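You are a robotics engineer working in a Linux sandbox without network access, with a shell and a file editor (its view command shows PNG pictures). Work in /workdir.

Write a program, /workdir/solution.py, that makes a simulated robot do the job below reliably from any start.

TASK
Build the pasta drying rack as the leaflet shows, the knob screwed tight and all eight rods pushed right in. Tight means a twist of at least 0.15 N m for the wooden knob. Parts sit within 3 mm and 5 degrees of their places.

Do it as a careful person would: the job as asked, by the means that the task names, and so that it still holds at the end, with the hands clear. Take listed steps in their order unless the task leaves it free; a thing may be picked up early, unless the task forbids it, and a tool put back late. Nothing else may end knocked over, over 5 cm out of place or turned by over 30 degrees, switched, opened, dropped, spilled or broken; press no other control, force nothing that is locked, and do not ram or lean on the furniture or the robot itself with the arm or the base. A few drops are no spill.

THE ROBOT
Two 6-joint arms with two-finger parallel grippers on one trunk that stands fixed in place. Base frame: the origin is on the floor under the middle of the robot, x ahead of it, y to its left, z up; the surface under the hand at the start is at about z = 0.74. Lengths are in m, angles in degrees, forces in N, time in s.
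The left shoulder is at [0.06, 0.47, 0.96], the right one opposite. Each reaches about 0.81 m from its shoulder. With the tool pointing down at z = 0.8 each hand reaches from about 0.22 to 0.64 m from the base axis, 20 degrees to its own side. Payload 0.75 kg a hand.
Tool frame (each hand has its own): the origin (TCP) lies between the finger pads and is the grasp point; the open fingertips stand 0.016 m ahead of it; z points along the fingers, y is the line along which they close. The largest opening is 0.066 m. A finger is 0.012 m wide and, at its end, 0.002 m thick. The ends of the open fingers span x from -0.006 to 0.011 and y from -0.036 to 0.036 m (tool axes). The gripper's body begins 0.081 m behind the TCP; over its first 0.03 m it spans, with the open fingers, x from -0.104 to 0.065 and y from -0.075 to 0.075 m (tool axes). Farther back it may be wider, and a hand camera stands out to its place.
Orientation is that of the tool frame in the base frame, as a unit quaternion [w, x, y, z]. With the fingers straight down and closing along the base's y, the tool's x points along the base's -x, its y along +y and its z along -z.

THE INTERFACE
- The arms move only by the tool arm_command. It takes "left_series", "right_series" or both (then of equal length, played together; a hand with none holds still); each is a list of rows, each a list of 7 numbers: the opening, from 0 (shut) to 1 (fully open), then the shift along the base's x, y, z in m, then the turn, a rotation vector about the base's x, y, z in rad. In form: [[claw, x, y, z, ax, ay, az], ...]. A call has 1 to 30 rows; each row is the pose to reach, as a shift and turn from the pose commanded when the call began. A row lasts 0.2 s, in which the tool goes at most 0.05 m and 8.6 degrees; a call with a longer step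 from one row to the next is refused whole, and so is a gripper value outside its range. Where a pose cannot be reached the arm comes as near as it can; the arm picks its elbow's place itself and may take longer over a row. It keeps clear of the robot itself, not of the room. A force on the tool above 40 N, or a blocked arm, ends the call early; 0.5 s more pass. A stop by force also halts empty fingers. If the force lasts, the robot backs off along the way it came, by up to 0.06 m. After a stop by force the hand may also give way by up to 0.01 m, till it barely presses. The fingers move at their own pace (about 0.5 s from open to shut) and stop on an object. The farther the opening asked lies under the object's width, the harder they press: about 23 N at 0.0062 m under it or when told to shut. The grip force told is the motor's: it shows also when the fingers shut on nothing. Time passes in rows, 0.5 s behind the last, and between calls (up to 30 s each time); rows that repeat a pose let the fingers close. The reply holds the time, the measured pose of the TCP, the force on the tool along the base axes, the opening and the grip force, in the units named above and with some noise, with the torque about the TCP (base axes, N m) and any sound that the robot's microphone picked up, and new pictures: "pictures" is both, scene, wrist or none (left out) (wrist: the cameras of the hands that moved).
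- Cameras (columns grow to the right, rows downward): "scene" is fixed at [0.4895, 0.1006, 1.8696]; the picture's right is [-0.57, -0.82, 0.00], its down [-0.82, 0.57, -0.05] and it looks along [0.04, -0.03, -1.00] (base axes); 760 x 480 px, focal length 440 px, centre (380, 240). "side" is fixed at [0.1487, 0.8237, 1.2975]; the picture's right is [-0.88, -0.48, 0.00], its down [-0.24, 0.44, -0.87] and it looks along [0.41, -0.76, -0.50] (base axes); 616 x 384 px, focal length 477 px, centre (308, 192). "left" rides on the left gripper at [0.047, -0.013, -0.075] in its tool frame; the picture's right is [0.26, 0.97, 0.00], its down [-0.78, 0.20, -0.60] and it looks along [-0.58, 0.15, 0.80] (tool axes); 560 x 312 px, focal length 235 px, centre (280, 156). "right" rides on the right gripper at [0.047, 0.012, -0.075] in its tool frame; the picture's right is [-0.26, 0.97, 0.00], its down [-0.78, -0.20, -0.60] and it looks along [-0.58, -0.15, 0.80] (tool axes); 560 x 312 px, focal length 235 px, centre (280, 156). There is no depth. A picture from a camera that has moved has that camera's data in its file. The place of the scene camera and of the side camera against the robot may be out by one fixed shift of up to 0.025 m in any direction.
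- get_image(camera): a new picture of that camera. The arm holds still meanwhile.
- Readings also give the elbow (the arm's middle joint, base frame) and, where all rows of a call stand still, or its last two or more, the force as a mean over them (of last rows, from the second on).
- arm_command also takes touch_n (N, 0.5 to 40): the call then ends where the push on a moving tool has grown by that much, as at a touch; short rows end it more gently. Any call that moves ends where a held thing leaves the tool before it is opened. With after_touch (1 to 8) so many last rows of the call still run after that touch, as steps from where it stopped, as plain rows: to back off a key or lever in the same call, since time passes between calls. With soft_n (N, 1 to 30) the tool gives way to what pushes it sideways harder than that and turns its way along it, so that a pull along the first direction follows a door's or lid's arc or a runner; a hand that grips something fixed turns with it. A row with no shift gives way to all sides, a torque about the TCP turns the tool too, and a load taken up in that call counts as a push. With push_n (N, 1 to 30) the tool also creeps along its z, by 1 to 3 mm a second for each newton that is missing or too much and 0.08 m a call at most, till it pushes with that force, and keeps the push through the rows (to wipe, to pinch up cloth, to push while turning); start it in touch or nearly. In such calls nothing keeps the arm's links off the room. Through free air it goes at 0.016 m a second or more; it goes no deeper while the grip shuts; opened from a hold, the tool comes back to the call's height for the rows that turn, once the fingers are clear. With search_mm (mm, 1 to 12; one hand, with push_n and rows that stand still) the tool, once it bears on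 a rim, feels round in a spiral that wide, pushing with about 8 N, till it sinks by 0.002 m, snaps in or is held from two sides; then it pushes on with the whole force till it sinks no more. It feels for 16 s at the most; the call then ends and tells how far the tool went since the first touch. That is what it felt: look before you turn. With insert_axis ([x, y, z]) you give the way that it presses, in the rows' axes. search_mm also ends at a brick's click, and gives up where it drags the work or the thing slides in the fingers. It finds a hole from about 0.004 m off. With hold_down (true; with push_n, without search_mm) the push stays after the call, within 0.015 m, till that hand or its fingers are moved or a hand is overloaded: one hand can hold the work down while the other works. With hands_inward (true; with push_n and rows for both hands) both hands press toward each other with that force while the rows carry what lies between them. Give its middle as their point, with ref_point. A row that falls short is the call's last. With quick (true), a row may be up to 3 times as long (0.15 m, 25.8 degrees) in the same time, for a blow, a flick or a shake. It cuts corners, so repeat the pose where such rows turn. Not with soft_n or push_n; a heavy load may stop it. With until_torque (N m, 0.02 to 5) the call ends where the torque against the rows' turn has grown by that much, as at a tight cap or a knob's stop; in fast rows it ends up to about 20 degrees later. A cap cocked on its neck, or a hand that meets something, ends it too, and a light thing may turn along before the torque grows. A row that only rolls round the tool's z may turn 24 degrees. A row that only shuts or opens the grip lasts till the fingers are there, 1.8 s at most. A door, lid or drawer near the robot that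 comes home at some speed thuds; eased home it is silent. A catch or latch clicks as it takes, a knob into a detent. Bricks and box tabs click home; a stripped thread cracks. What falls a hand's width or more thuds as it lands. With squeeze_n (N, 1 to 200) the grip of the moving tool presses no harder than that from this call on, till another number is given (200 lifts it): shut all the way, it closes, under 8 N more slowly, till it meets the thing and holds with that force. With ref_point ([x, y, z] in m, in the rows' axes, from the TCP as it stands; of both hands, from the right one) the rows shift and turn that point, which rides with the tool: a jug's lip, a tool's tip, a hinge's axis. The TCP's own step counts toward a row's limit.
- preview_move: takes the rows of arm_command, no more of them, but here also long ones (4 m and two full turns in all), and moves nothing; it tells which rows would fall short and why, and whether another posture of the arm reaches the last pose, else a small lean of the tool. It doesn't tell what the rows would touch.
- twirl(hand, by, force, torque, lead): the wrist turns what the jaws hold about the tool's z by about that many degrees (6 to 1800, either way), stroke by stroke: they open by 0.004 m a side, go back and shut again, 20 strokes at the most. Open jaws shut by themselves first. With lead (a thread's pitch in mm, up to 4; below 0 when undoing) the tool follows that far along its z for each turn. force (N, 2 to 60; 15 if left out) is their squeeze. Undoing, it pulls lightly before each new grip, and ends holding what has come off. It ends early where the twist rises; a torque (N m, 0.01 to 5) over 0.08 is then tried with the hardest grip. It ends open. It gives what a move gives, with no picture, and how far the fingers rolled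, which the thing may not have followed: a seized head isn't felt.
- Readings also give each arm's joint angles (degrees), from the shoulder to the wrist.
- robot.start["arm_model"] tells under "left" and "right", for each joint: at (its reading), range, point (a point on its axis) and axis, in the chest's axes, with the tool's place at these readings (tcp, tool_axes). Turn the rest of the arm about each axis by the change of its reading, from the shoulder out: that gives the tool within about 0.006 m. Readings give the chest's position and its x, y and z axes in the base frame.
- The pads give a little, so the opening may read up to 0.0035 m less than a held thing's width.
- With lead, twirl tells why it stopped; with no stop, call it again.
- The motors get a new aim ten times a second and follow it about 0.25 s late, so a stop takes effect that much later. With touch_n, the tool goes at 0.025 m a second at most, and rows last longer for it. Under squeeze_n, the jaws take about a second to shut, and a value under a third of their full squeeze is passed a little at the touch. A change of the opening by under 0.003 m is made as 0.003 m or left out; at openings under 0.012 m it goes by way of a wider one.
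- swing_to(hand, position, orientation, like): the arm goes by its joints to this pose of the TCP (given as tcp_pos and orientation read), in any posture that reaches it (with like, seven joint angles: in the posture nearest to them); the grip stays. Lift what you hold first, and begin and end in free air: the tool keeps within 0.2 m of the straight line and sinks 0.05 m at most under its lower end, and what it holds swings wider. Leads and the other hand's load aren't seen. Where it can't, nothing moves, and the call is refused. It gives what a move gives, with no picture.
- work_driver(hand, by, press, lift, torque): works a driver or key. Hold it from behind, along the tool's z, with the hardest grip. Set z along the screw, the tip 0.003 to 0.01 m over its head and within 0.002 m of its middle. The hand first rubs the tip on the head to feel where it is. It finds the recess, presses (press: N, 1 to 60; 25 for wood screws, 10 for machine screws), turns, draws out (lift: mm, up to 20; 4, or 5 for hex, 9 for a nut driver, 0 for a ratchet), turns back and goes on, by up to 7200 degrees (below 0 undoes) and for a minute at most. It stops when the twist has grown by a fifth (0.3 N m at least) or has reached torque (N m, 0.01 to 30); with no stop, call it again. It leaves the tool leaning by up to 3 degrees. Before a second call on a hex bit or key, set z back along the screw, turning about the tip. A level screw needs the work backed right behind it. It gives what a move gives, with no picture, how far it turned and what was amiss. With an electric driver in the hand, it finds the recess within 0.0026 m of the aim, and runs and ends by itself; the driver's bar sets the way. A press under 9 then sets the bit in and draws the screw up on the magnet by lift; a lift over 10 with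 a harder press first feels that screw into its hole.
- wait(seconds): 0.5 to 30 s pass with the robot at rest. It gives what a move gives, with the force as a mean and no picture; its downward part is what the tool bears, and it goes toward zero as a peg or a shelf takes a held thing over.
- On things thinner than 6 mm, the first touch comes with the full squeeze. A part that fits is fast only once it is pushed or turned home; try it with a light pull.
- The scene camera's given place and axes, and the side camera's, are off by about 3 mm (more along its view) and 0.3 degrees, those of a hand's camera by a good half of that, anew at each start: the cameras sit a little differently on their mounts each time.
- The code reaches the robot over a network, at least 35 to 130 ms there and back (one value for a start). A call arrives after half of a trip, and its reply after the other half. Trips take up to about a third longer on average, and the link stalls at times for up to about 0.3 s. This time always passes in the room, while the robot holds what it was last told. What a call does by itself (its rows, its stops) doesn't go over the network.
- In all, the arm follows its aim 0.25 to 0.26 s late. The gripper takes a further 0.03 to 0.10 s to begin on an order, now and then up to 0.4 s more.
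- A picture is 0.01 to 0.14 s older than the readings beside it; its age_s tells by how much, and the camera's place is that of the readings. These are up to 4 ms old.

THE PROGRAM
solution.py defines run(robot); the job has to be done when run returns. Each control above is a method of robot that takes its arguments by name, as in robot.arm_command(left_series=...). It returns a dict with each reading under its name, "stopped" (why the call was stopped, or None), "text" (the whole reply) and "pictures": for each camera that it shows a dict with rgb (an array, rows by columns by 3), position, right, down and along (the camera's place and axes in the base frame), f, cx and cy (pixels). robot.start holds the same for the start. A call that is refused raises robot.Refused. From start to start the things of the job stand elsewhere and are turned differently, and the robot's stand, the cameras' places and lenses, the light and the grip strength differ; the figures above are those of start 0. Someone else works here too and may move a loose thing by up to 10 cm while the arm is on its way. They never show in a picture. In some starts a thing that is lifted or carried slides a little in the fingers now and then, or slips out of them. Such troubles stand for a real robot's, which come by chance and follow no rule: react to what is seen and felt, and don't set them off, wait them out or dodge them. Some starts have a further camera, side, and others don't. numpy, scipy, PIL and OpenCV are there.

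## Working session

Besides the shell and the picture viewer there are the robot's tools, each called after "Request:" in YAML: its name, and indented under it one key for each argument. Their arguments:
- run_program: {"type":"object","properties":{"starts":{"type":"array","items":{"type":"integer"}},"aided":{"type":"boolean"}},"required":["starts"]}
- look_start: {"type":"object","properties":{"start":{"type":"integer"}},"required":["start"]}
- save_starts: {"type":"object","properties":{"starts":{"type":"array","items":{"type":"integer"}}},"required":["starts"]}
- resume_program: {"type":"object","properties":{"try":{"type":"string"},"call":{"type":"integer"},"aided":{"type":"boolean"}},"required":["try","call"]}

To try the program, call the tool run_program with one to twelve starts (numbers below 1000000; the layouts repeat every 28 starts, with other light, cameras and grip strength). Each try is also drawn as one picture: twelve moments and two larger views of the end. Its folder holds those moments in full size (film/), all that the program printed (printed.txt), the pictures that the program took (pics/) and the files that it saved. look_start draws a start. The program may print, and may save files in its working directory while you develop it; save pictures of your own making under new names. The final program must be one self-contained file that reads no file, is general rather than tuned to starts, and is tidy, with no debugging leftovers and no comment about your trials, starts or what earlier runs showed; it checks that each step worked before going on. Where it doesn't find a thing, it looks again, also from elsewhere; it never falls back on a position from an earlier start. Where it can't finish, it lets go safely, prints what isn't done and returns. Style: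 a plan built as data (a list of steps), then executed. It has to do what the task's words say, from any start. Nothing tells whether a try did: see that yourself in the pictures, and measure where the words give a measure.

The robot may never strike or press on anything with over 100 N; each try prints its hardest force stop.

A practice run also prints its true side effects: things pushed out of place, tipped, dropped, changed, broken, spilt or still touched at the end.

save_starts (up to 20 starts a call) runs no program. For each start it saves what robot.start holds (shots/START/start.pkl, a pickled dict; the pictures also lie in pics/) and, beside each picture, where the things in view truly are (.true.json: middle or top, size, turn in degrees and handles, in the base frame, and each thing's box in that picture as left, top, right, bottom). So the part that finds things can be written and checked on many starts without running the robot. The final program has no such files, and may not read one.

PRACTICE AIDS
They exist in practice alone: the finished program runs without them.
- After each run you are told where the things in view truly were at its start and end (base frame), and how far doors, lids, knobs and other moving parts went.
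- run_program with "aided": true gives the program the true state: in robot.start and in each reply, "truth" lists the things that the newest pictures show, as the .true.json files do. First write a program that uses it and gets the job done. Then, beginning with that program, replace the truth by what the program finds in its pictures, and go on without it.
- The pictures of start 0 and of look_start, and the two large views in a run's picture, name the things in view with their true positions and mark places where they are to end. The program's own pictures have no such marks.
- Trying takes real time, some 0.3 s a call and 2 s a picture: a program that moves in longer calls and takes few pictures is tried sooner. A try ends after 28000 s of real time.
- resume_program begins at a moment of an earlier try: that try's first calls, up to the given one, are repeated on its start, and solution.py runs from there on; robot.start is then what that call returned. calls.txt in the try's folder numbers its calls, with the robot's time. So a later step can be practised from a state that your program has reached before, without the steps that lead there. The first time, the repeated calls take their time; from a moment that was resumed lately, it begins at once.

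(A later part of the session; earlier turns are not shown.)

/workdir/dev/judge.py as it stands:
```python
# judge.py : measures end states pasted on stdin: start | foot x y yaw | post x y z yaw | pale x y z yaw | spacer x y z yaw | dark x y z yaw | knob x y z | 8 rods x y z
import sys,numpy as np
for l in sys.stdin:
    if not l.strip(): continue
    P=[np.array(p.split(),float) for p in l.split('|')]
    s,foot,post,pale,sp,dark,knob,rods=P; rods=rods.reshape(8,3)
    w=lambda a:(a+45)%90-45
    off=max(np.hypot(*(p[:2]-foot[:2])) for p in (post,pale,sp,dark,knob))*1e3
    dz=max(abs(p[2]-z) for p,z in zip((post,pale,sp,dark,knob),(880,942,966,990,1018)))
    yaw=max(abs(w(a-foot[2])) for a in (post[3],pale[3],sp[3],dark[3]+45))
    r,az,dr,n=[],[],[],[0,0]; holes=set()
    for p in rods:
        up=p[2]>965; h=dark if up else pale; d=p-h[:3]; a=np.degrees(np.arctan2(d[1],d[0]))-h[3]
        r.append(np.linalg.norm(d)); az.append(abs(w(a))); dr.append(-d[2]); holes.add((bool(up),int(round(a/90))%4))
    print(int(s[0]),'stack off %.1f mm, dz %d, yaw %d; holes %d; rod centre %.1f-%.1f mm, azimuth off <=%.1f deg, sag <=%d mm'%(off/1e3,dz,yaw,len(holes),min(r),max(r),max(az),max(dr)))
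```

Request:
run_program:
  starts: [1012,1013,1014,1015,1016,1017,1018,1019,1020,1021,1022,1023]
  aided: false

```text
start 1012: the program ran to its end; ended at 1807 s after 933 calls; force stops 0; side effects: none; picture: runs/047_start1012/film.png
truly, at the start (base frame, m): marble foot middle [0.531, -0.014, 0.752], turned 7.0 degrees; square post middle [0.638, 0.296, 0.886], turned -91.0 degrees; pale hub middle [0.608, -0.231, 0.753], turned 36.0 degrees; green spacer middle [0.545, -0.327, 0.751], turned -60.0 degrees; dark hub middle [0.671, 0.164, 0.753], turned -64.0 degrees; rod middle [0.463, 0.279, 0.76], turned -92.0 degrees; rod middle [0.462, 0.239, 0.76], turned -92.0 degrees; rod middle [0.46, 0.199, 0.76], turned -92.0 degrees; rod middle [0.458, 0.16, 0.76], turned -92.0 degrees; rod middle [0.411, -0.182, 0.76], turned -85.0 degrees; rod middle [0.415, -0.222, 0.76], turned -85.0 degrees; rod middle [0.418, -0.262, 0.76], turned -85.0 degrees; rod middle [0.421, -0.302, 0.76], turned -85.0 degrees; wooden knob middle [0.515, -0.528, 0.755], turned -64.0 degrees; rod rest middle [0.416, -0.242, 0.749], turned -85.0 degrees; rod rest middle [0.461, 0.219, 0.749], turned -92.0 degrees
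truly, at the end (base frame, m): marble foot middle [0.323, -0.071, 0.752], turned -12.0 degrees; square post middle [0.323, -0.071, 0.88], turned 168.0 degrees; pale hub middle [0.323, -0.072, 0.942], turned -12.0 degrees; green spacer middle [0.323, -0.071, 0.966], turned 168.0 degrees; dark hub middle [0.323, -0.072, 0.99], turned -57.0 degrees; rod middle [0.406, -0.018, 0.986], turned 124.0 degrees; rod middle [0.269, 0.012, 0.986], turned -147.0 degrees; rod middle [0.226, -0.051, 0.938], turned -103.0 degrees; rod middle [0.343, 0.025, 0.938], turned 175.0 degrees; rod middle [0.301, -0.167, 0.938], turned -19.0 degrees; rod middle [0.419, -0.092, 0.938], turned 77.0 degrees; rod middle [0.376, -0.154, 0.986], turned 33.0 degrees; rod middle [0.24, -0.124, 0.987], turned -57.0 degrees; wooden knob middle [0.323, -0.071, 1.018], turned -138.0 degrees
The knob is down, with a twist of 0.29 N m as read at the wrist.
The rack is built.

start 1013: the program ran to its end; ended at 1997 s after 998 calls; force stops 0; side effects: none; picture: runs/047_start1013/film.png
truly, at the start (base frame, m): marble foot middle [0.553, 0.022, 0.752], turned 53.0 degrees; square post middle [0.771, 0.15, 0.886], turned -97.0 degrees; pale hub middle [0.41, -0.186, 0.753], turned 80.0 degrees; green spacer middle [0.513, -0.135, 0.751], turned 25.0 degrees; dark hub middle [0.738, 0.306, 0.753], turned -80.0 degrees; rod middle [0.53, 0.309, 0.76], turned -67.0 degrees; rod middle [0.546, 0.273, 0.76], turned -67.0 degrees; rod middle [0.562, 0.236, 0.76], turned -67.0 degrees; rod middle [0.578, 0.199, 0.76], turned -67.0 degrees; rod middle [0.616, -0.223, 0.76], turned -98.0 degrees; rod middle [0.611, -0.262, 0.76], turned -98.0 degrees; rod middle [0.605, -0.302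, 0.76], turned -98.0 degrees; rod middle [0.6, -0.342, 0.76], turned -98.0 degrees; wooden knob middle [0.715, -0.447, 0.755], turned -102.0 degrees; rod rest middle [0.608, -0.282, 0.749], turned -98.0 degrees
truly, at the end (base frame, m): marble foot middle [0.346, 0.083, 0.752], turned 74.0 degrees; square post middle [0.346, 0.083, 0.88], turned 164.0 degrees; pale hub middle [0.345, 0.083, 0.942], turned 164.0 degrees; green spacer middle [0.346, 0.084, 0.966], turned -16.0 degrees; dark hub middle [0.345, 0.083, 0.99], turned -151.0 degrees; rod middle [0.433, 0.128, 0.986], turned -62.0 degrees; rod middle [0.298, 0.169, 0.986], turned -150.0 degrees; rod middle [0.251, 0.111, 0.939], turned -106.0 degrees; rod middle [0.373, 0.177, 0.938], turned 164.0 degrees; rod middle [0.317, -0.011, 0.938], turned -24.0 degrees; rod middle [0.44, 0.056, 0.938], turned -18.0 degrees; rod middle [0.392, -0.003, 0.986], turned 26.0 degrees; rod middle [0.258, 0.038, 0.986], turned -62.0 degrees; wooden knob middle [0.346, 0.083, 1.018], turned -80.0 degrees
The knob is down, with a twist of 0.30 N m as read at the wrist.
The rack is built.

start 1014: the program ran to its end; ended at 1857 s after 1004 calls; force stops 0; side effects: none; picture: runs/047_start1014/film.png
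truly, at the start (base frame, m): marble foot middle [0.383, -0.108, 0.752], turned -178.0 degrees; square post middle [0.671, 0.243, 0.886], turned -117.0 degrees; pale hub middle [0.628, -0.408, 0.753], turned 89.0 degrees; green spacer middle [0.593, -0.167, 0.751], turned 148.0 degrees; dark hub middle [0.656, 0.352, 0.753], turned -95.0 degrees; rod middle [0.344, 0.192, 0.76], turned -76.0 degrees; rod middle [0.354, 0.153, 0.76], turned -76.0 degrees; rod middle [0.364, 0.114, 0.76], turned -76.0 degrees; rod middle [0.374, 0.076, 0.76], turned -76.0 degrees; rod middle [0.466, -0.255, 0.76], turned -97.0 degrees; rod middle [0.461, -0.295, 0.76], turned -97.0 degrees; rod middle [0.456, -0.335, 0.76], turned -97.0 degrees; rod middle [0.451, -0.374, 0.76], turned -97.0 degrees; wooden knob middle [0.682, -0.478, 0.755], turned 134.0 degrees; rod rest middle [0.359, 0.134, 0.749], turned -76.0 degrees; rod rest middle [0.459, -0.315, 0.749], turned -97.0 degrees
truly, at the end (base frame, m): marble foot middle [0.383, -0.108, 0.752], turned -178.0 degrees; square post middle [0.383, -0.108, 0.88], turned -178.0 degrees; pale hub middle [0.383, -0.108, 0.942], turned 2.0 degrees; green spacer middle [0.384, -0.108, 0.966], turned 92.0 degrees; dark hub middle [0.384, -0.108, 0.99], turned -133.0 degrees; rod middle [0.482, -0.105, 0.938], turned 4.0 degrees; rod middle [0.313, -0.04, 0.986], turned 47.0 degrees; rod middle [0.453, -0.038, 0.986], turned 136.0 degrees; rod middle [0.381, -0.01, 0.938], turned -171.0 degrees; rod middle [0.386, -0.207, 0.938], turned 1.0 degrees; rod middle [0.285, -0.114, 0.938], turned -80.0 degrees; rod middle [0.319, -0.182, 0.986], turned -42.0 degrees; rod middle [0.455, -0.175, 0.986], turned 45.0 degrees; wooden knob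 middle [0.383, -0.108, 1.018], turned 140.0 degrees; rod rest middle [0.459, -0.313, 0.749], turned -97.0 degrees
The knob is down, with a twist of 0.32 N m as read at the wrist.
The rack is built.

start 1015: the program ran to its end; ended at 1792 s after 895 calls; force stops 0; side effects: none; picture: runs/047_start1015/film.png
truly, at the start (base frame, m): marble foot middle [0.586, 0.157, 0.752], turned 70.0 degrees; square post middle [0.656, 0.318, 0.886], turned -90.0 degrees; pale hub middle [0.605, -0.054, 0.753], turned 156.0 degrees; green spacer middle [0.456, -0.051, 0.751], turned 23.0 degrees; dark hub middle [0.701, 0.554, 0.753], turned -33.0 degrees; rod middle [0.428, 0.425, 0.76], turned -58.0 degrees; rod middle [0.45, 0.392, 0.76], turned -58.0 degrees; rod middle [0.471, 0.358, 0.76], turned -58.0 degrees; rod middle [0.492, 0.324, 0.76], turned -58.0 degrees; rod middle [0.431, -0.171, 0.76], turned -115.0 degrees; rod middle [0.415, -0.207, 0.76], turned -115.0 degrees; rod middle [0.398, -0.243, 0.76], turned -115.0 degrees; rod middle [0.381, -0.279, 0.76], turned -115.0 degrees; wooden knob middle [0.664, -0.16, 0.755], turned -69.0 degrees; rod rest middle [0.406, -0.225, 0.749], turned -115.0 degrees; rod rest middle [0.46, 0.375, 0.749], turned -58.0 degrees
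truly, at the end (base frame, m): marble foot middle [0.315, 0.078, 0.752], turned 80.0 degrees; square post middle [0.315, 0.078, 0.88], turned 170.0 degrees; pale hub middle [0.316, 0.078, 0.942], turned 170.0 degrees; green spacer middle [0.316, 0.078, 0.966], turned -10.0 degrees; dark hub middle [0.316, 0.078, 0.99], turned -55.0 degrees; rod middle [0.398, 0.132, 0.986], turned -56.0 degrees; rod middle [0.261, 0.16, 0.986], turned 34.0 degrees; rod middle [0.219, 0.095, 0.938], turned -100.0 degrees; rod middle [0.333, 0.175, 0.938], turned 170.0 degrees; rod middle [0.298, -0.019, 0.938], turned 170.0 degrees; rod middle [0.413, 0.062, 0.938], turned 74.0 degrees; rod middle [0.372, -0.003, 0.986], turned -148.0 degrees; rod middle [0.235, 0.023, 0.986], turned 125.0 degrees; wooden knob middle [0.315, 0.078, 1.018], turned -53.0 degrees; rod rest middle [0.459, 0.377, 0.749], turned -58.0 degrees
The knob is down, with a twist of 0.43 N m as read at the wrist.
Mishap in the step 'push rod 1 into the pale hub': the rod 1 does not go right home.
The rack is built.

start 1016: the program ran to its end; ended at 1691 s after 905 calls; force stops 0; side effects: none; picture: runs/047_start1016/film.png
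truly, at the start (base frame, m): marble foot middle [0.531, 0.158, 0.752], turned -106.0 degrees; square post middle [0.666, 0.385, 0.886], turned -95.0 degrees; pale hub middle [0.577, -0.175, 0.753], turned -24.0 degrees; green spacer middle [0.615, -0.323, 0.751], turned -69.0 degrees; dark hub middle [0.662, 0.516, 0.753], turned 111.0 degrees; rod middle [0.485, 0.441, 0.76], turned -87.0 degrees; rod middle [0.487, 0.401, 0.76], turned -87.0 degrees; rod middle [0.489, 0.361, 0.76], turned -87.0 degrees; rod middle [0.491, 0.321, 0.76], turned -87.0 degrees; rod middle [0.377, -0.118, 0.76], turned -78.0 degrees; rod middle [0.386, -0.157, 0.76], turned -78.0 degrees; rod middle [0.394, -0.197, 0.76], turned -78.0 degrees; rod middle [0.402, -0.236, 0.76], turned -78.0 degrees; wooden knob middle [0.672, -0.299, 0.755], turned 126.0 degrees; rod rest middle [0.39, -0.177, 0.749], turned -78.0 degrees
truly, at the end (base frame, m): marble foot middle [0.321, 0.079, 0.752], turned -110.0 degrees; square post middle [0.321, 0.079, 0.88], turned -110.0 degrees; pale hub middle [0.321, 0.079, 0.942], turned -20.0 degrees; green spacer middle [0.321, 0.079, 0.966], turned -21.0 degrees; dark hub middle [0.321, 0.079, 0.99], turned 115.0 degrees; rod middle [0.41, 0.119, 0.986], turned 115.0 degrees; rod middle [0.279, 0.168, 0.986], turned -155.0 degrees; rod middle [0.229, 0.115, 0.938], turned -118.0 degrees; rod middle [0.358, 0.17, 0.938], turned 159.0 degrees; rod middle [0.285, -0.013, 0.938], turned -21.0 degrees; rod middle [0.414, 0.046, 0.938], turned 70.0 degrees; rod middle [0.364, -0.009, 0.986], turned 25.0 degrees; rod middle [0.232, 0.037, 0.988], turned -64.0 degrees; wooden knob middle [0.321, 0.079, 1.018], turned -176.0 degrees; rod rest middle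 [0.488, 0.381, 0.749], turned -87.0 degrees
The knob is down, with a twist of 0.34 N m as read at the wrist.
The rack is built.

start 1017: the program ran to its end; ended at 1710 s after 846 calls; force stops 0; side effects: none; picture: runs/047_start1017/film.png
truly, at the start (base frame, m): marble foot middle [0.454, -0.051, 0.752], turned 102.0 degrees; square post middle [0.563, 0.15, 0.886], turned -54.0 degrees; pale hub middle [0.646, -0.094, 0.753], turned 31.0 degrees; green spacer middle [0.679, -0.224, 0.751], turned -105.0 degrees; dark hub middle [0.675, 0.154, 0.753], turned -96.0 degrees; rod middle [0.442, 0.395, 0.76], turned -93.0 degrees; rod middle [0.44, 0.355, 0.76], turned -93.0 degrees; rod middle [0.438, 0.315, 0.76], turned -93.0 degrees; rod middle [0.435, 0.275, 0.76], turned -93.0 degrees; rod middle [0.418, -0.202, 0.76], turned -69.0 degrees; rod middle [0.432, -0.24, 0.76], turned -69.0 degrees; rod middle [0.446, -0.277, 0.76], turned -69.0 degrees; rod middle [0.461, -0.314, 0.76], turned -69.0 degrees; wooden knob middle [0.646, -0.428, 0.755], turned -55.0 degrees; rod rest middle [0.439, -0.258, 0.749], turned -69.0 degrees; post holder middle [0.563, 0.15, 0.755], turned -54.0 degrees
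truly, at the end (base frame, m): marble foot middle [0.324, 0.071, 0.752], turned 96.0 degrees; square post middle [0.324, 0.071, 0.88], turned -84.0 degrees; pale hub middle [0.324, 0.071, 0.942], turned 96.0 degrees; green spacer middle [0.324, 0.071, 0.966], turned 6.0 degrees; dark hub middle [0.324, 0.071, 0.99], turned -129.0 degrees; rod middle [0.248, 0.133, 0.986], turned -129.0 degrees; rod middle [0.386, 0.148, 0.986], turned 141.0 degrees; rod middle [0.422, 0.079, 0.939], turned 96.0 degrees; rod middle [0.314, 0.169, 0.938], turned -168.0 degrees; rod middle [0.335, -0.027, 0.938], turned 6.0 degrees; rod middle [0.226, 0.062, 0.938], turned -84.0 degrees; rod middle [0.261, -0.005, 0.986], turned -39.0 degrees; rod middle [0.4, 0.009, 0.987], turned 50.0 degrees; wooden knob middle [0.324, 0.071, 1.018], turned 24.0 degrees; rod rest middle [0.439, 0.333, 0.749], turned -93.0 degrees
Mishap in the step 'slide the pale hub onto the post': the pale hub is not where it was.
The knob is down, with a twist of 0.34 N m as read at the wrist.
The rack is built.

start 1018: the program ran to its end; ended at 1736 s after 906 calls; force stops 0; side effects: none; picture: runs/047_start1018/film.png
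truly, at the start (base frame, m): marble foot middle [0.506, 0.003, 0.752], turned 2.0 degrees; square post middle [0.716, 0.159, 0.886], turned -76.0 degrees; pale hub middle [0.534, -0.144, 0.753], turned 9.0 degrees; green spacer middle [0.626, -0.103, 0.751], turned -174.0 degrees; dark hub middle [0.579, 0.18, 0.753], turned 166.0 degrees; rod middle [0.407, 0.342, 0.76], turned -92.0 degrees; rod middle [0.406, 0.302, 0.76], turned -92.0 degrees; rod middle [0.405, 0.262, 0.76], turned -92.0 degrees; rod middle [0.404, 0.222, 0.76], turned -92.0 degrees; rod middle [0.488, -0.271, 0.76], turned -94.0 degrees; rod middle [0.485, -0.31, 0.76], turned -94.0 degrees; rod middle [0.481, -0.35, 0.76], turned -94.0 degrees; rod middle [0.478, -0.39, 0.76], turned -94.0 degrees; wooden knob middle [0.63, -0.369, 0.755], turned -165.0 degrees; rod rest middle [0.483, -0.33, 0.749], turned -94.0 degrees; rod rest middle [0.406, 0.282, 0.749], turned -92.0 degrees
truly, at the end (base frame, m): marble foot middle [0.294, -0.064, 0.752], turned -12.0 degrees; square post middle [0.294, -0.064, 0.88], turned 168.0 degrees; pale hub middle [0.294, -0.064, 0.942], turned -12.0 degrees; green spacer middle [0.294, -0.064, 0.966], turned 168.0 degrees; dark hub middle [0.294, -0.064, 0.99], turned 122.0 degrees; rod middle [0.377, -0.012, 0.986], turned 123.0 degrees; rod middle [0.241, 0.019, 0.986], turned -148.0 degrees; rod middle [0.198, -0.045, 0.938], turned -102.0 degrees; rod middle [0.316, 0.032, 0.938], turned -13.0 degrees; rod middle [0.275, -0.161, 0.938], turned -11.0 degrees; rod middle [0.391, -0.084, 0.938], turned 78.0 degrees; rod middle [0.347, -0.147, 0.986], turned 33.0 degrees; rod middle [0.211, -0.116, 0.986], turned -58.0 degrees; wooden knob middle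 [0.294, -0.064, 1.018], turned 152.0 degrees; rod rest middle [0.405, 0.281, 0.749], turned -92.0 degrees; rod rest middle [0.483, -0.327, 0.749], turned -94.0 degrees
The knob is down, with a twist of 0.32 N m as read at the wrist.
The rack is built.

start 1019: the program ran to its end; ended at 1700 s after 888 calls; force stops 0; side effects: none; picture: runs/047_start1019/film.png
truly, at the start (base frame, m): marble foot middle [0.579, 0.044, 0.752], turned 50.0 degrees; square post middle [0.722, 0.269, 0.886], turned -78.0 degrees; pale hub middle [0.629, -0.155, 0.753], turned 22.0 degrees; green spacer middle [0.617, -0.241, 0.751], turned -130.0 degrees; dark hub middle [0.712, 0.372, 0.753], turned 5.0 degrees; rod middle [0.511, 0.337, 0.76], turned -117.0 degrees; rod middle [0.493, 0.301, 0.76], turned -117.0 degrees; rod middle [0.475, 0.266, 0.76], turned -117.0 degrees; rod middle [0.457, 0.23, 0.76], turned -117.0 degrees; rod middle [0.42, -0.22, 0.76], turned -94.0 degrees; rod middle [0.418, -0.26, 0.76], turned -94.0 degrees; rod middle [0.415, -0.3, 0.76], turned -94.0 degrees; rod middle [0.412, -0.34, 0.76], turned -94.0 degrees; wooden knob middle [0.503, -0.442, 0.755], turned 60.0 degrees; rod rest middle [0.416, -0.28, 0.749], turned -94.0 degrees; rod rest middle [0.484, 0.284, 0.749], turned -117.0 degrees
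truly, at the end (base frame, m): marble foot middle [0.341, 0.086, 0.752], turned 41.0 degrees; square post middle [0.341, 0.086, 0.88], turned 131.0 degrees; pale hub middle [0.342, 0.086, 0.942], turned 41.0 degrees; green spacer middle [0.341, 0.086, 0.966], turned -50.0 degrees; dark hub middle [0.342, 0.086, 0.99], turned -94.0 degrees; rod middle [0.243, 0.091, 0.987], turned -94.0 degrees; rod middle [0.347, 0.184, 0.986], turned 176.0 degrees; rod middle [0.417, 0.149, 0.939], turned 131.0 degrees; rod middle [0.276, 0.16, 0.938], turned -140.0 degrees; rod middle [0.407, 0.012, 0.938], turned -139.0 degrees; rod middle [0.267, 0.021, 0.938], turned 131.0 degrees; rod middle [0.335, -0.012, 0.986], turned 176.0 degrees; rod middle [0.44, 0.079, 0.987], turned 81.0 degrees; wooden knob middle [0.341, 0.086, 1.018], turned -5.0 degrees; rod rest middle [0.416, -0.281, 0.749], turned -94.0 degrees
The knob is down, with a twist of 0.30 N m as read at the wrist.
The rack is built.

start 1020: the program ran to its end; ended at 2009 s after 980 calls; force stops 0; side effects: none; picture: runs/047_start1020/film.png
truly, at the start (base frame, m): marble foot middle [0.476, 0.054, 0.752], turned 140.0 degrees; square post middle [0.721, 0.18, 0.886], turned -83.0 degrees; pale hub middle [0.653, -0.355, 0.753], turned 96.0 degrees; green spacer middle [0.535, -0.163, 0.751], turned -162.0 degrees; dark hub middle [0.749, 0.392, 0.753], turned 27.0 degrees; rod middle [0.587, 0.331, 0.76], turned -103.0 degrees; rod middle [0.578, 0.292, 0.76], turned -103.0 degrees; rod middle [0.569, 0.253, 0.76], turned -103.0 degrees; rod middle [0.56, 0.214, 0.76], turned -103.0 degrees; rod middle [0.488, -0.268, 0.76], turned -79.0 degrees; rod middle [0.495, -0.307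, 0.76], turned -79.0 degrees; rod middle [0.502, -0.347, 0.76], turned -79.0 degrees; rod middle [0.51, -0.386, 0.76], turned -79.0 degrees; wooden knob middle [0.731, -0.382, 0.755], turned 42.0 degrees; rod rest middle [0.499, -0.327, 0.749], turned -79.0 degrees
truly, at the end (base frame, m): marble foot middle [0.346, 0.093, 0.752], turned 140.0 degrees; square post middle [0.346, 0.093, 0.88], turned 140.0 degrees; pale hub middle [0.346, 0.092, 0.942], turned 139.0 degrees; green spacer middle [0.346, 0.093, 0.966], turned 139.0 degrees; dark hub middle [0.345, 0.092, 0.99], turned -86.0 degrees; rod middle [0.444, 0.099, 0.986], turned 95.0 degrees; rod middle [0.341, 0.191, 0.986], turned -179.0 degrees; rod middle [0.271, 0.156, 0.938], turned -132.0 degrees; rod middle [0.41, 0.167, 0.938], turned 139.0 degrees; rod middle [0.282, 0.017, 0.939], turned -34.0 degrees; rod middle [0.421, 0.029, 0.939], turned 49.0 degrees; rod middle [0.355, -0.005, 0.986], turned 5.0 degrees; rod middle [0.248, 0.086, 0.988], turned -86.0 degrees; wooden knob middle [0.346, 0.093, 1.018], turned 69.0 degrees; rod rest middle [0.499, -0.325, 0.749], turned -79.0 degrees
Mishap in the step 'set the knob on the post': the knob is not where it was.
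The knob is down, with a twist of 0.30 N m as read at the wrist.
The rack is built.

start 1021: the program ran to its end; ended at 1936 s after 983 calls; force stops 0; side effects: none; picture: runs/047_start1021/film.png
truly, at the start (base frame, m): marble foot middle [0.529, 0.174, 0.752], turned 12.0 degrees; square post middle [0.661, 0.485, 0.886], turned -119.0 degrees; pale hub middle [0.619, -0.017, 0.753], turned 86.0 degrees; green spacer middle [0.422, -0.217, 0.751], turned 12.0 degrees; dark hub middle [0.501, 0.578, 0.753], turned 45.0 degrees; rod middle [0.417, 0.443, 0.76], turned -73.0 degrees; rod middle [0.429, 0.405, 0.76], turned -73.0 degrees; rod middle [0.441, 0.367, 0.76], turned -73.0 degrees; rod middle [0.453, 0.329, 0.76], turned -73.0 degrees; rod middle [0.429, 0.009, 0.76], turned -63.0 degrees; rod middle [0.447, -0.027, 0.76], turned -63.0 degrees; rod middle [0.466, -0.063, 0.76], turned -63.0 degrees; rod middle [0.484, -0.098, 0.76], turned -63.0 degrees; wooden knob middle [0.737, -0.189, 0.755], turned -109.0 degrees; rod rest middle [0.457, -0.045, 0.749], turned -63.0 degrees; rod rest middle [0.435, 0.386, 0.749], turned -73.0 degrees
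truly, at the end (base frame, m): marble foot middle [0.347, 0.129, 0.752], turned 14.0 degrees; square post middle [0.348, 0.129, 0.88], turned -166.0 degrees; pale hub middle [0.347, 0.128, 0.942], turned -166.0 degrees; green spacer middle [0.348, 0.128, 0.966], turned 14.0 degrees; dark hub middle [0.347, 0.129, 0.99], turned 59.0 degrees; rod middle [0.433, 0.08, 0.987], turned 59.0 degrees; rod middle [0.263, 0.179, 0.986], turned -121.0 degrees; rod middle [0.399, 0.213, 0.986], turned 150.0 degrees; rod middle [0.443, 0.153, 0.938], turned 105.0 degrees; rod middle [0.324, 0.224, 0.938], turned 14.0 degrees; rod middle [0.373, 0.033, 0.938], turned 14.0 degrees; rod middle [0.252, 0.104, 0.939], turned -75.0 degrees; rod middle [0.296, 0.045, 0.986], turned -30.0 degrees; wooden knob middle [0.348, 0.129, 1.018], turned -30.0 degrees; rod rest middle [0.436, 0.383, 0.749], turned -73.0 degrees
Mishap in the step 'set the knob on the post': the fingers have no room at the knob.
The knob is down, with a twist of 0.31 N m as read at the wrist.
The rack is built.

start 1022: the program ran to its end; ended at 1615 s after 841 calls; force stops 0; side effects: none; picture: runs/047_start1022/film.png
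truly, at the start (base frame, m): marble foot middle [0.485, 0.013, 0.752], turned 47.0 degrees; square post middle [0.653, 0.185, 0.886], turned -82.0 degrees; pale hub middle [0.578, -0.17, 0.753], turned -136.0 degrees; green spacer middle [0.766, -0.398, 0.751], turned -157.0 degrees; dark hub middle [0.634, 0.378, 0.753], turned 22.0 degrees; rod middle [0.393, 0.356, 0.76], turned -58.0 degrees; rod middle [0.415, 0.323, 0.76], turned -58.0 degrees; rod middle [0.436, 0.289, 0.76], turned -58.0 degrees; rod middle [0.457, 0.255, 0.76], turned -58.0 degrees; rod middle [0.378, -0.161, 0.76], turned -76.0 degrees; rod middle [0.388, -0.2, 0.76], turned -76.0 degrees; rod middle [0.398, -0.238, 0.76], turned -76.0 degrees; rod middle [0.408, -0.277, 0.76], turned -76.0 degrees; wooden knob middle [0.618, -0.272, 0.755], turned -94.0 degrees; rod rest middle [0.393, -0.219, 0.749], turned -76.0 degrees; rod rest middle [0.425, 0.306, 0.749], turned -58.0 degrees
truly, at the end (base frame, m): marble foot middle [0.342, 0.092, 0.752], turned 47.0 degrees; square post middle [0.343, 0.092, 0.88], turned 137.0 degrees; pale hub middle [0.342, 0.091, 0.942], turned -43.0 degrees; green spacer middle [0.343, 0.093, 0.966], turned -133.0 degrees; dark hub middle [0.342, 0.092, 0.99], turned 92.0 degrees; rod middle [0.441, 0.094, 0.986], turned 92.0 degrees; rod middle [0.34, 0.191, 0.986], turned 2.0 degrees; rod middle [0.41, 0.164, 0.938], turned -43.0 degrees; rod middle [0.271, 0.159, 0.938], turned -44.0 degrees; rod middle [0.415, 0.025, 0.938], turned 46.0 degrees; rod middle [0.277, 0.018, 0.939], turned -41.0 degrees; rod middle [0.346, -0.006, 0.987], turned 0.0 degrees; rod middle [0.244, 0.089, 0.988], turned -88.0 degrees; wooden knob middle [0.343, 0.092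, 1.018], turned -109.0 degrees; rod rest middle [0.426, 0.304, 0.749], turned -58.0 degrees
The knob is down, with a twist of 0.29 N m as read at the wrist.
The rack is built.

start 1023: the program ran to its end; ended at 1918 s after 975 calls; force stops 0; side effects: none; picture: runs/047_start1023/film.png
truly, at the start (base frame, m): marble foot middle [0.613, -0.102, 0.752], turned 25.0 degrees; square post middle [0.693, 0.265, 0.886], turned -88.0 degrees; pale hub middle [0.48, -0.481, 0.753], turned 90.0 degrees; green spacer middle [0.404, -0.055, 0.751], turned -132.0 degrees; dark hub middle [0.56, 0.084, 0.753], turned 70.0 degrees; rod middle [0.396, 0.355, 0.76], turned -98.0 degrees; rod middle [0.391, 0.315, 0.76], turned -98.0 degrees; rod middle [0.385, 0.276, 0.76], turned -98.0 degrees; rod middle [0.379, 0.236, 0.76], turned -98.0 degrees; rod middle [0.428, -0.26, 0.76], turned -98.0 degrees; rod middle [0.422, -0.299, 0.76], turned -98.0 degrees; rod middle [0.417, -0.339, 0.76], turned -98.0 degrees; rod middle [0.411, -0.379, 0.76], turned -98.0 degrees; wooden knob middle [0.566, -0.472, 0.755], turned 167.0 degrees; rod rest middle [0.419, -0.319, 0.749], turned -98.0 degrees; rod rest middle [0.388, 0.296, 0.749], turned -98.0 degrees
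truly, at the end (base frame, m): marble foot middle [0.321, -0.078, 0.752], turned 8.0 degrees; square post middle [0.321, -0.078, 0.88], turned -172.0 degrees; pale hub middle [0.322, -0.079, 0.942], turned 98.0 degrees; green spacer middle [0.322, -0.078, 0.966], turned 8.0 degrees; dark hub middle [0.322, -0.079, 0.99], turned 53.0 degrees; rod middle [0.242, -0.02, 0.987], turned -127.0 degrees; rod middle [0.382, -0.001, 0.986], turned 143.0 degrees; rod middle [0.419, -0.066, 0.938], turned -90.0 degrees; rod middle [0.31, 0.019, 0.938], turned -172.0 degrees; rod middle [0.334, -0.176, 0.939], turned -172.0 degrees; rod middle [0.224, -0.092, 0.938], turned 97.0 degrees; rod middle [0.264, -0.158, 0.986], turned -36.0 degrees; rod middle [0.4, -0.138, 0.986], turned 54.0 degrees; wooden knob middle [0.321, -0.078, 1.018], turned 79.0 degrees; rod rest middle [0.419, -0.324, 0.749], turned -98.0 degrees; rod rest middle [0.388, 0.293, 0.749], turned -98.0 degrees
Mishap in the step 'slide the spacer onto the post': the spacer is not where it was.
The knob is down, with a twist of 0.32 N m as read at the wrist.
The rack is built.
```

```bash
cd /workdir; python3 dev/judge.py <<'E'
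1012 | 323 -71 -12 | 323 -71 880 168 | 323 -72 942 -12 | 323 -71 966 168 | 323 -72 990 -57 | 323 -71 1018 | 406 -18 986 269 12 986 226 -51 938 343 25 938 301 -167 938 419 -92 938 376 -154 986 240 -124 987
1013 | 346 83 74 | 346 83 880 164 | 345 83 942 164 | 346 84 966 -16 | 345 83 990 -151 | 346 83 1018 | 433 128 986 298 169 986 251 111 939 373 177 938 317 -11 938 440 56 938 392 -3 986 258 38 986
1014 | 383 -108 -178 | 383 -108 880 -178 | 383 -108 942 2 | 384 -108 966 92 | 384 -108 990 -133 | 383 -108 1018 | 482 -105 938 313 -40 986 453 -38 986 381 -10 938 386 -207 938 285 -114 938 319 -182 986 455 -175 986
1015 | 315 78 80 | 315 78 880 170 | 316 78 942 170 | 316 78 966 -10 | 316 78 990 -55 | 315 78 1018 | 398 132 986 261 160 986 219 95 938 333 175 938 298 -19 938 413 62 938 372 -3 986 235 23 986
1016 | 321 79 -110 | 321 79 880 -110 | 321 79 942 -20 | 321 79 966 -21 | 321 79 990 115 | 321 79 1018 | 410 119 986 279 168 986 229 115 938 358 170 938 285 -13 938 414 46 938 364 -9 986 232 37 988
1017 | 324 71 96 | 324 71 880 -84 | 324 71 942 96 | 324 71 966 6 | 324 71 990 -129 | 324 71 1018 | 248 133 986 386 148 986 422 79 939 314 169 938 335 -27 938 226 62 938 261 -5 986 400 9 987
1018 | 294 -64 -12 | 294 -64 880 168 | 294 -64 942 -12 | 294 -64 966 168 | 294 -64 990 122 | 294 -64 1018 | 377 -12 986 241 19 986 198 -45 938 316 32 938 275 -161 938 391 -84 938 347 -147 986 211 -116 986
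1019 | 341 86 41 | 341 86 880 131 | 342 86 942 41 | 341 86 966 -50 | 342 86 990 -94 | 341 86 1018 | 243 91 987 347 184 986 417 149 939 276 160 938 407 12 938 267 21 938 335 -12 986 440 79 987
1020 | 346 93 140 | 346 93 880 140 | 346 92 942 139 | 346 93 966 139 | 345 92 990 -86 | 346 93 1018 | 444 99 986 341 191 986 271 156 938 410 167 938 282 17 939 421 29 939 355 -5 986 248 86 988
1021 | 347 129 14 | 348 129 880 -166 | 347 128 942 -166 | 348 128 966 14 | 347 129 990 59 | 348 129 1018 | 433 80 987 263 179 986 399 213 986 443 153 938 324 224 938 373 33 938 252 104 939 296 45 986
1022 | 342 92 47 | 343 92 880 137 | 342 91 942 -43 | 343 93 966 -133 | 342 92 990 92 | 343 92 1018 | 441 94 986 340 191 986 410 164 938 271 159 938 415 25 938 277 18 939 346 -6 987 244 89 988
1023 | 321 -78 8 | 321 -78 880 -172 | 322 -79 942 98 | 322 -78 966 8 | 322 -79 990 53 | 321 -78 1018 | 242 -20 987 382 -1 986 419 -66 938 310 19 938 334 -176 939 224 -92 938 264 -158 986 400 -138 986
E
ls runs/047_start1015
```

```text
1012 stack off 1.0 mm, dz 0, yaw 0; holes 8; rod centre 97.6-99.9 mm, azimuth off <=1.0 deg, sag <=4 mm
1013 stack off 1.0 mm, dz 0, yaw 0; holes 8; rod centre 98.0-98.9 mm, azimuth off <=1.9 deg, sag <=4 mm
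1014 stack off 1.0 mm, dz 0, yaw 0; holes 8; rod centre 97.7-99.1 mm, azimuth off <=1.7 deg, sag <=4 mm
1015 stack off 1.0 mm, dz 0, yaw 0; holes 8; rod centre 98.0-98.8 mm, azimuth off <=1.6 deg, sag <=4 mm
1016 stack off 0.0 mm, dz 0, yaw 1; holes 8; rod centre 97.7-98.9 mm, azimuth off <=2.1 deg, sag <=4 mm
1017 stack off 0.0 mm, dz 0, yaw 0; holes 8; rod centre 98.1-98.9 mm, azimuth off <=1.3 deg, sag <=4 mm
1018 stack off 0.0 mm, dz 0, yaw 1; holes 8; rod centre 97.9-99.1 mm, azimuth off <=0.9 deg, sag <=4 mm
1019 stack off 1.0 mm, dz 0, yaw 1; holes 8; rod centre 98.0-99.3 mm, azimuth off <=1.1 deg, sag <=4 mm
1020 stack off 1.4 mm, dz 0, yaw 1; holes 8; rod centre 97.2-99.3 mm, azimuth off <=1.9 deg, sag <=4 mm
1021 stack off 1.4 mm, dz 0, yaw 0; holes 8; rod centre 97.8-99.3 mm, azimuth off <=1.3 deg, sag <=4 mm
1022 stack off 1.4 mm, dz 0, yaw 0; holes 8; rod centre 97.8-99.8 mm, azimuth off <=1.3 deg, sag <=4 mm
1023 stack off 1.4 mm, dz 0, yaw 0; holes 8; rod centre 97.8-99.4 mm, azimuth off <=1.0 deg, sag <=4 mm
calls.txt
film
film.png
pics
printed.txt
solution.py
```

View /workdir/runs/047_start1015/film.png

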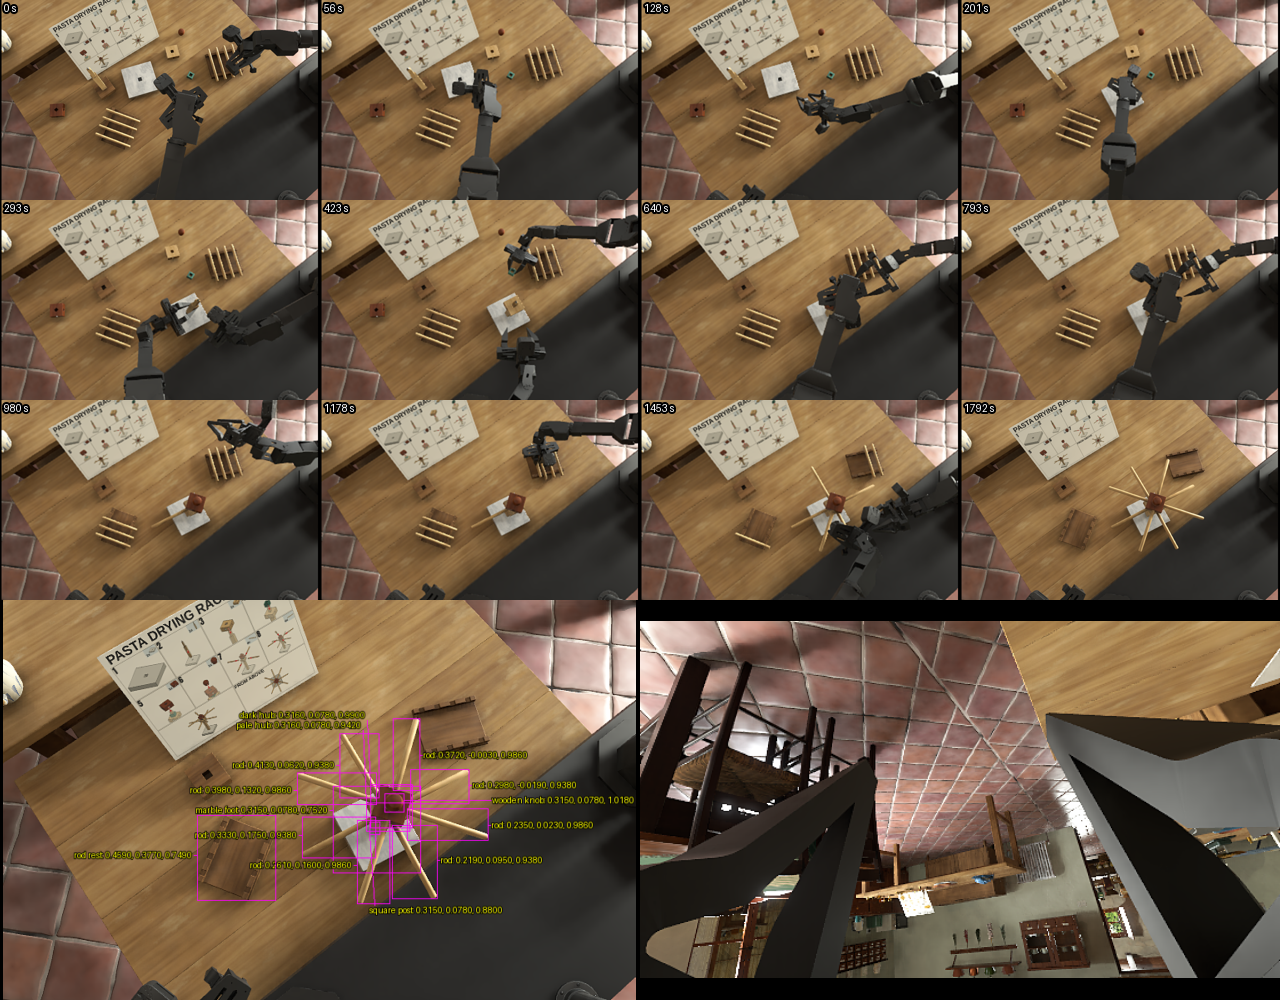

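```bash
cd /workdir
cmp solution.py runs/047_start1015/solution.py && cmp solution.py runs/046_start1006/solution.py && echo "same file as in both batches"
python3 -m py_compile solution.py && echo compiles
echo "--- file access / aids / leftovers:"; grep -nE "open\(|pickle|np\.load|imread|imwrite|truth|note\(|checkpoint|TODO|debug|trial|start [0-9]|run [0-9]{2,}" solution.py
echo "--- imports:"; grep -nE "^(import|from) " solution.py
echo "--- comments:"; grep -nE "#" solution.py | head -40
echo "--- prints:"; grep -n "print(" solution.py
echo "--- long lines:"; awk 'length>120' solution.py | wc -l
sed -n 1,16p solution.py; echo ...; tail -n 110 solution.py
```

```text
same file as in both batches
compiles
--- file access / aids / leftovers:
--- imports:
7:import contextlib
8:import copy
9:import functools
10:import itertools
12:import cv2
13:import numpy as np
14:from scipy.spatial.transform import Rotation
--- comments:
25:# ---------------------------------------------------------------- geometry
125:# ---------------------------------------------------------------- the arms
378:# ---------------------------------------------------------------- what the parts look like
533:# ---------------------------------------------------------------- fitting shapes to pictures
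800:# ---------------------------------------------------------------- keeping clear of things
980:# ---------------------------------------------------------------- what the robot knows of the room
1277:# ---------------------------------------------------------------- searching the table
1415:# ---------------------------------------------------------------- finding the arms' and cameras' errors
1518:# ---------------------------------------------------------------- finding things, and finding them again
1682:# ---------------------------------------------------------------- choosing grasps and postures
1987:# ---------------------------------------------------------------- taking things and putting them together
2397:# ---------------------------------------------------------------- the steps of the job
2673:# ---------------------------------------------------------------- the plan
--- prints:
2569:                print(f"The knob is down, with a twist of {max(twists):.2f} N m as read at the wrist.")
2701:            print(f"Mishap in the step '{title}': {str(error).split(';')[0]}.")
2708:            print("Not done: " + "; ".join(title for title, *_ in plan[index:]) + ".")
2711:        print("The rack is built.")
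--- long lines:
0
"""Builds the pasta drying rack: foot, post, pale hub, spacer, dark hub, knob and eight rods.

The parts are found by fitting their shapes to the pictures, which also tell the errors of the arms and cameras.
One hand joins each part while the other hand's camera watches, and each joint is checked before the next step.
The steps are listed in PLAN, at the end of the file.
"""
import contextlib
import copy
import functools
import itertools

import cv2
import numpy as np
from scipy.spatial.transform import Rotation

DEG = np.pi / 180
...
        coming = [hole] + [other for other in HOLES if other != hole and not self.hole(*other)[2]]
        lasting = {rod: next((count for count in range(len(coming), 0, -1) if self.can_pick(rod, coming[:count])), 0)
                   for rod in spare if self.can_pick(rod)}
        queue = sorted(lasting, key=lasting.get)
        if any(lasting[rod] <= index for index, rod in enumerate(queue)):
            return queue[:1]
        return [rod for rod in queue if rod.tumbled and self.hands.planner.grasp(rod, None, [arm], 12.0)][:1] or spare

    def uncover(self, rod):
        """Takes out the fewest fitted rods that keep the hands from a fallen one."""
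        filled = [hole for hole in reversed(HOLES) if self.hole(*hole)[2]]
        if self.can_pick(rod) or not self.can_pick(rod, emptied=filled):
            return
        choices = (holes for count in range(1, len(filled) + 1) for holes in itertools.combinations(filled, count))
        for hole in next((holes for holes in choices if self.can_pick(rod, emptied=holes)), ()):
            joint, _, rods = self.hole(*hole)
            self.emptied.insert(0, hole)
            self.hands.take_out(rods[0], joint, lambda place: level_distance(place.p, rod.pose.p) > ROD_LENGTH)

    def fill(self, hole):
        joint, arm, rods = self.hole(*hole)
        self.hands.join(rods or self.rods_for(hole), joint, [arm])

    def fit_rod(self, name, number):
        """Fills a hole, or checks a filled one; holes that had to be emptied are filled again first."""
        if len(self.world.free_arms()) == len(HANDS):
            for rod in self.spare_rods():
                self.uncover(rod)
        while self.emptied:
            self.fill(self.emptied[0])
            self.emptied.pop(0)
        self.fill((name, number))

    def recover(self):
        """After a mishap: frees the hands, puts down what keeps failing, and finds what was dropped or moved."""
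        world = self.world
        for arm in world.arms.values():
            arm.rest()
            for thing in world.held(arm):
                if not self.hands.holds(arm, thing):
                    thing.lose()
            if not world.held(arm):
                arm.set_opening(max(arm.opening, 0.03))
            space = world.space(arm)
            for step in (-0.05 * arm.target.R[:, 2], 0.05 * UP) if space.gap(arm.aim) < 0.01 else ():
                q = arm.posture(arm.target.shifted(step))
                if q is not None and space.gap(q) > space.gap(arm.aim) and np.abs(q - arm.aim).max() < 0.6:
                    arm.glide(arm.tool(q), 0.006)
                    break
        for arm in world.arms.values():
            for thing in world.held(arm):
                if self.hands.planner.whim == 3 and thing.kind != "post":
                    thing.tumbled = True
                    self.hands.put_down(arm, thing, thing.pose.p)
            world.park(arm)
        self.lookout.review()

    def withdraw(self):
        """Puts down whatever is still held, and takes the hands clear."""
            self.empty_hands()
        for arm in self.world.arms.values():
            with contextlib.suppress(Trouble):
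                self.world.park(arm)


# ---------------------------------------------------------------- the plan

PLAN = [
    ("find the parts", Rack.survey),
    ("bring the foot within reach", Rack.bring_foot),
    ("stand the post in the foot", Rack.stand_post),
    ("slide the pale hub onto the post", Rack.fit_part, "pale hub"),
    ("slide the spacer onto the post", Rack.fit_part, "spacer"),
    ("slide the dark hub onto the post", Rack.fit_part, "dark hub"),
    ("set the knob on the post", Rack.fit_part, "knob"),
    ("screw the knob tight", Rack.tighten_knob),
    *[(f"push rod {number + 1} into the {hub}", Rack.fit_rod, hub, number) for hub, number in HOLES],
    *[(f"check rod {number + 1} of the {hub}", Rack.fit_rod, hub, number)
      for number in (0, 2, 1, 3) for hub in HUBS],
]
ATTEMPTS = 10


def carry_out(rack, title, action, *arguments):
    """Does one step, with new attempts after mishaps; tells whether it worked."""
    for attempt in range(ATTEMPTS):
        rack.hands.planner.whim = attempt % 4
        try:
            if attempt and action is not Rack.survey:
                rack.recover()
            action(rack, *arguments)
            return True
        except Exception as error:
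            print(f"Mishap in the step '{title}': {str(error).split(';')[0]}.")
    return False


def build(rack, plan):
    for index, step in enumerate(plan):
        if not carry_out(rack, *step):
            print("Not done: " + "; ".join(title for title, *_ in plan[index:]) + ".")
            break
    else:
        print("The rack is built.")
    rack.withdraw()


def run(robot):
    build(Rack(World(Link(robot))), PLAN)
```

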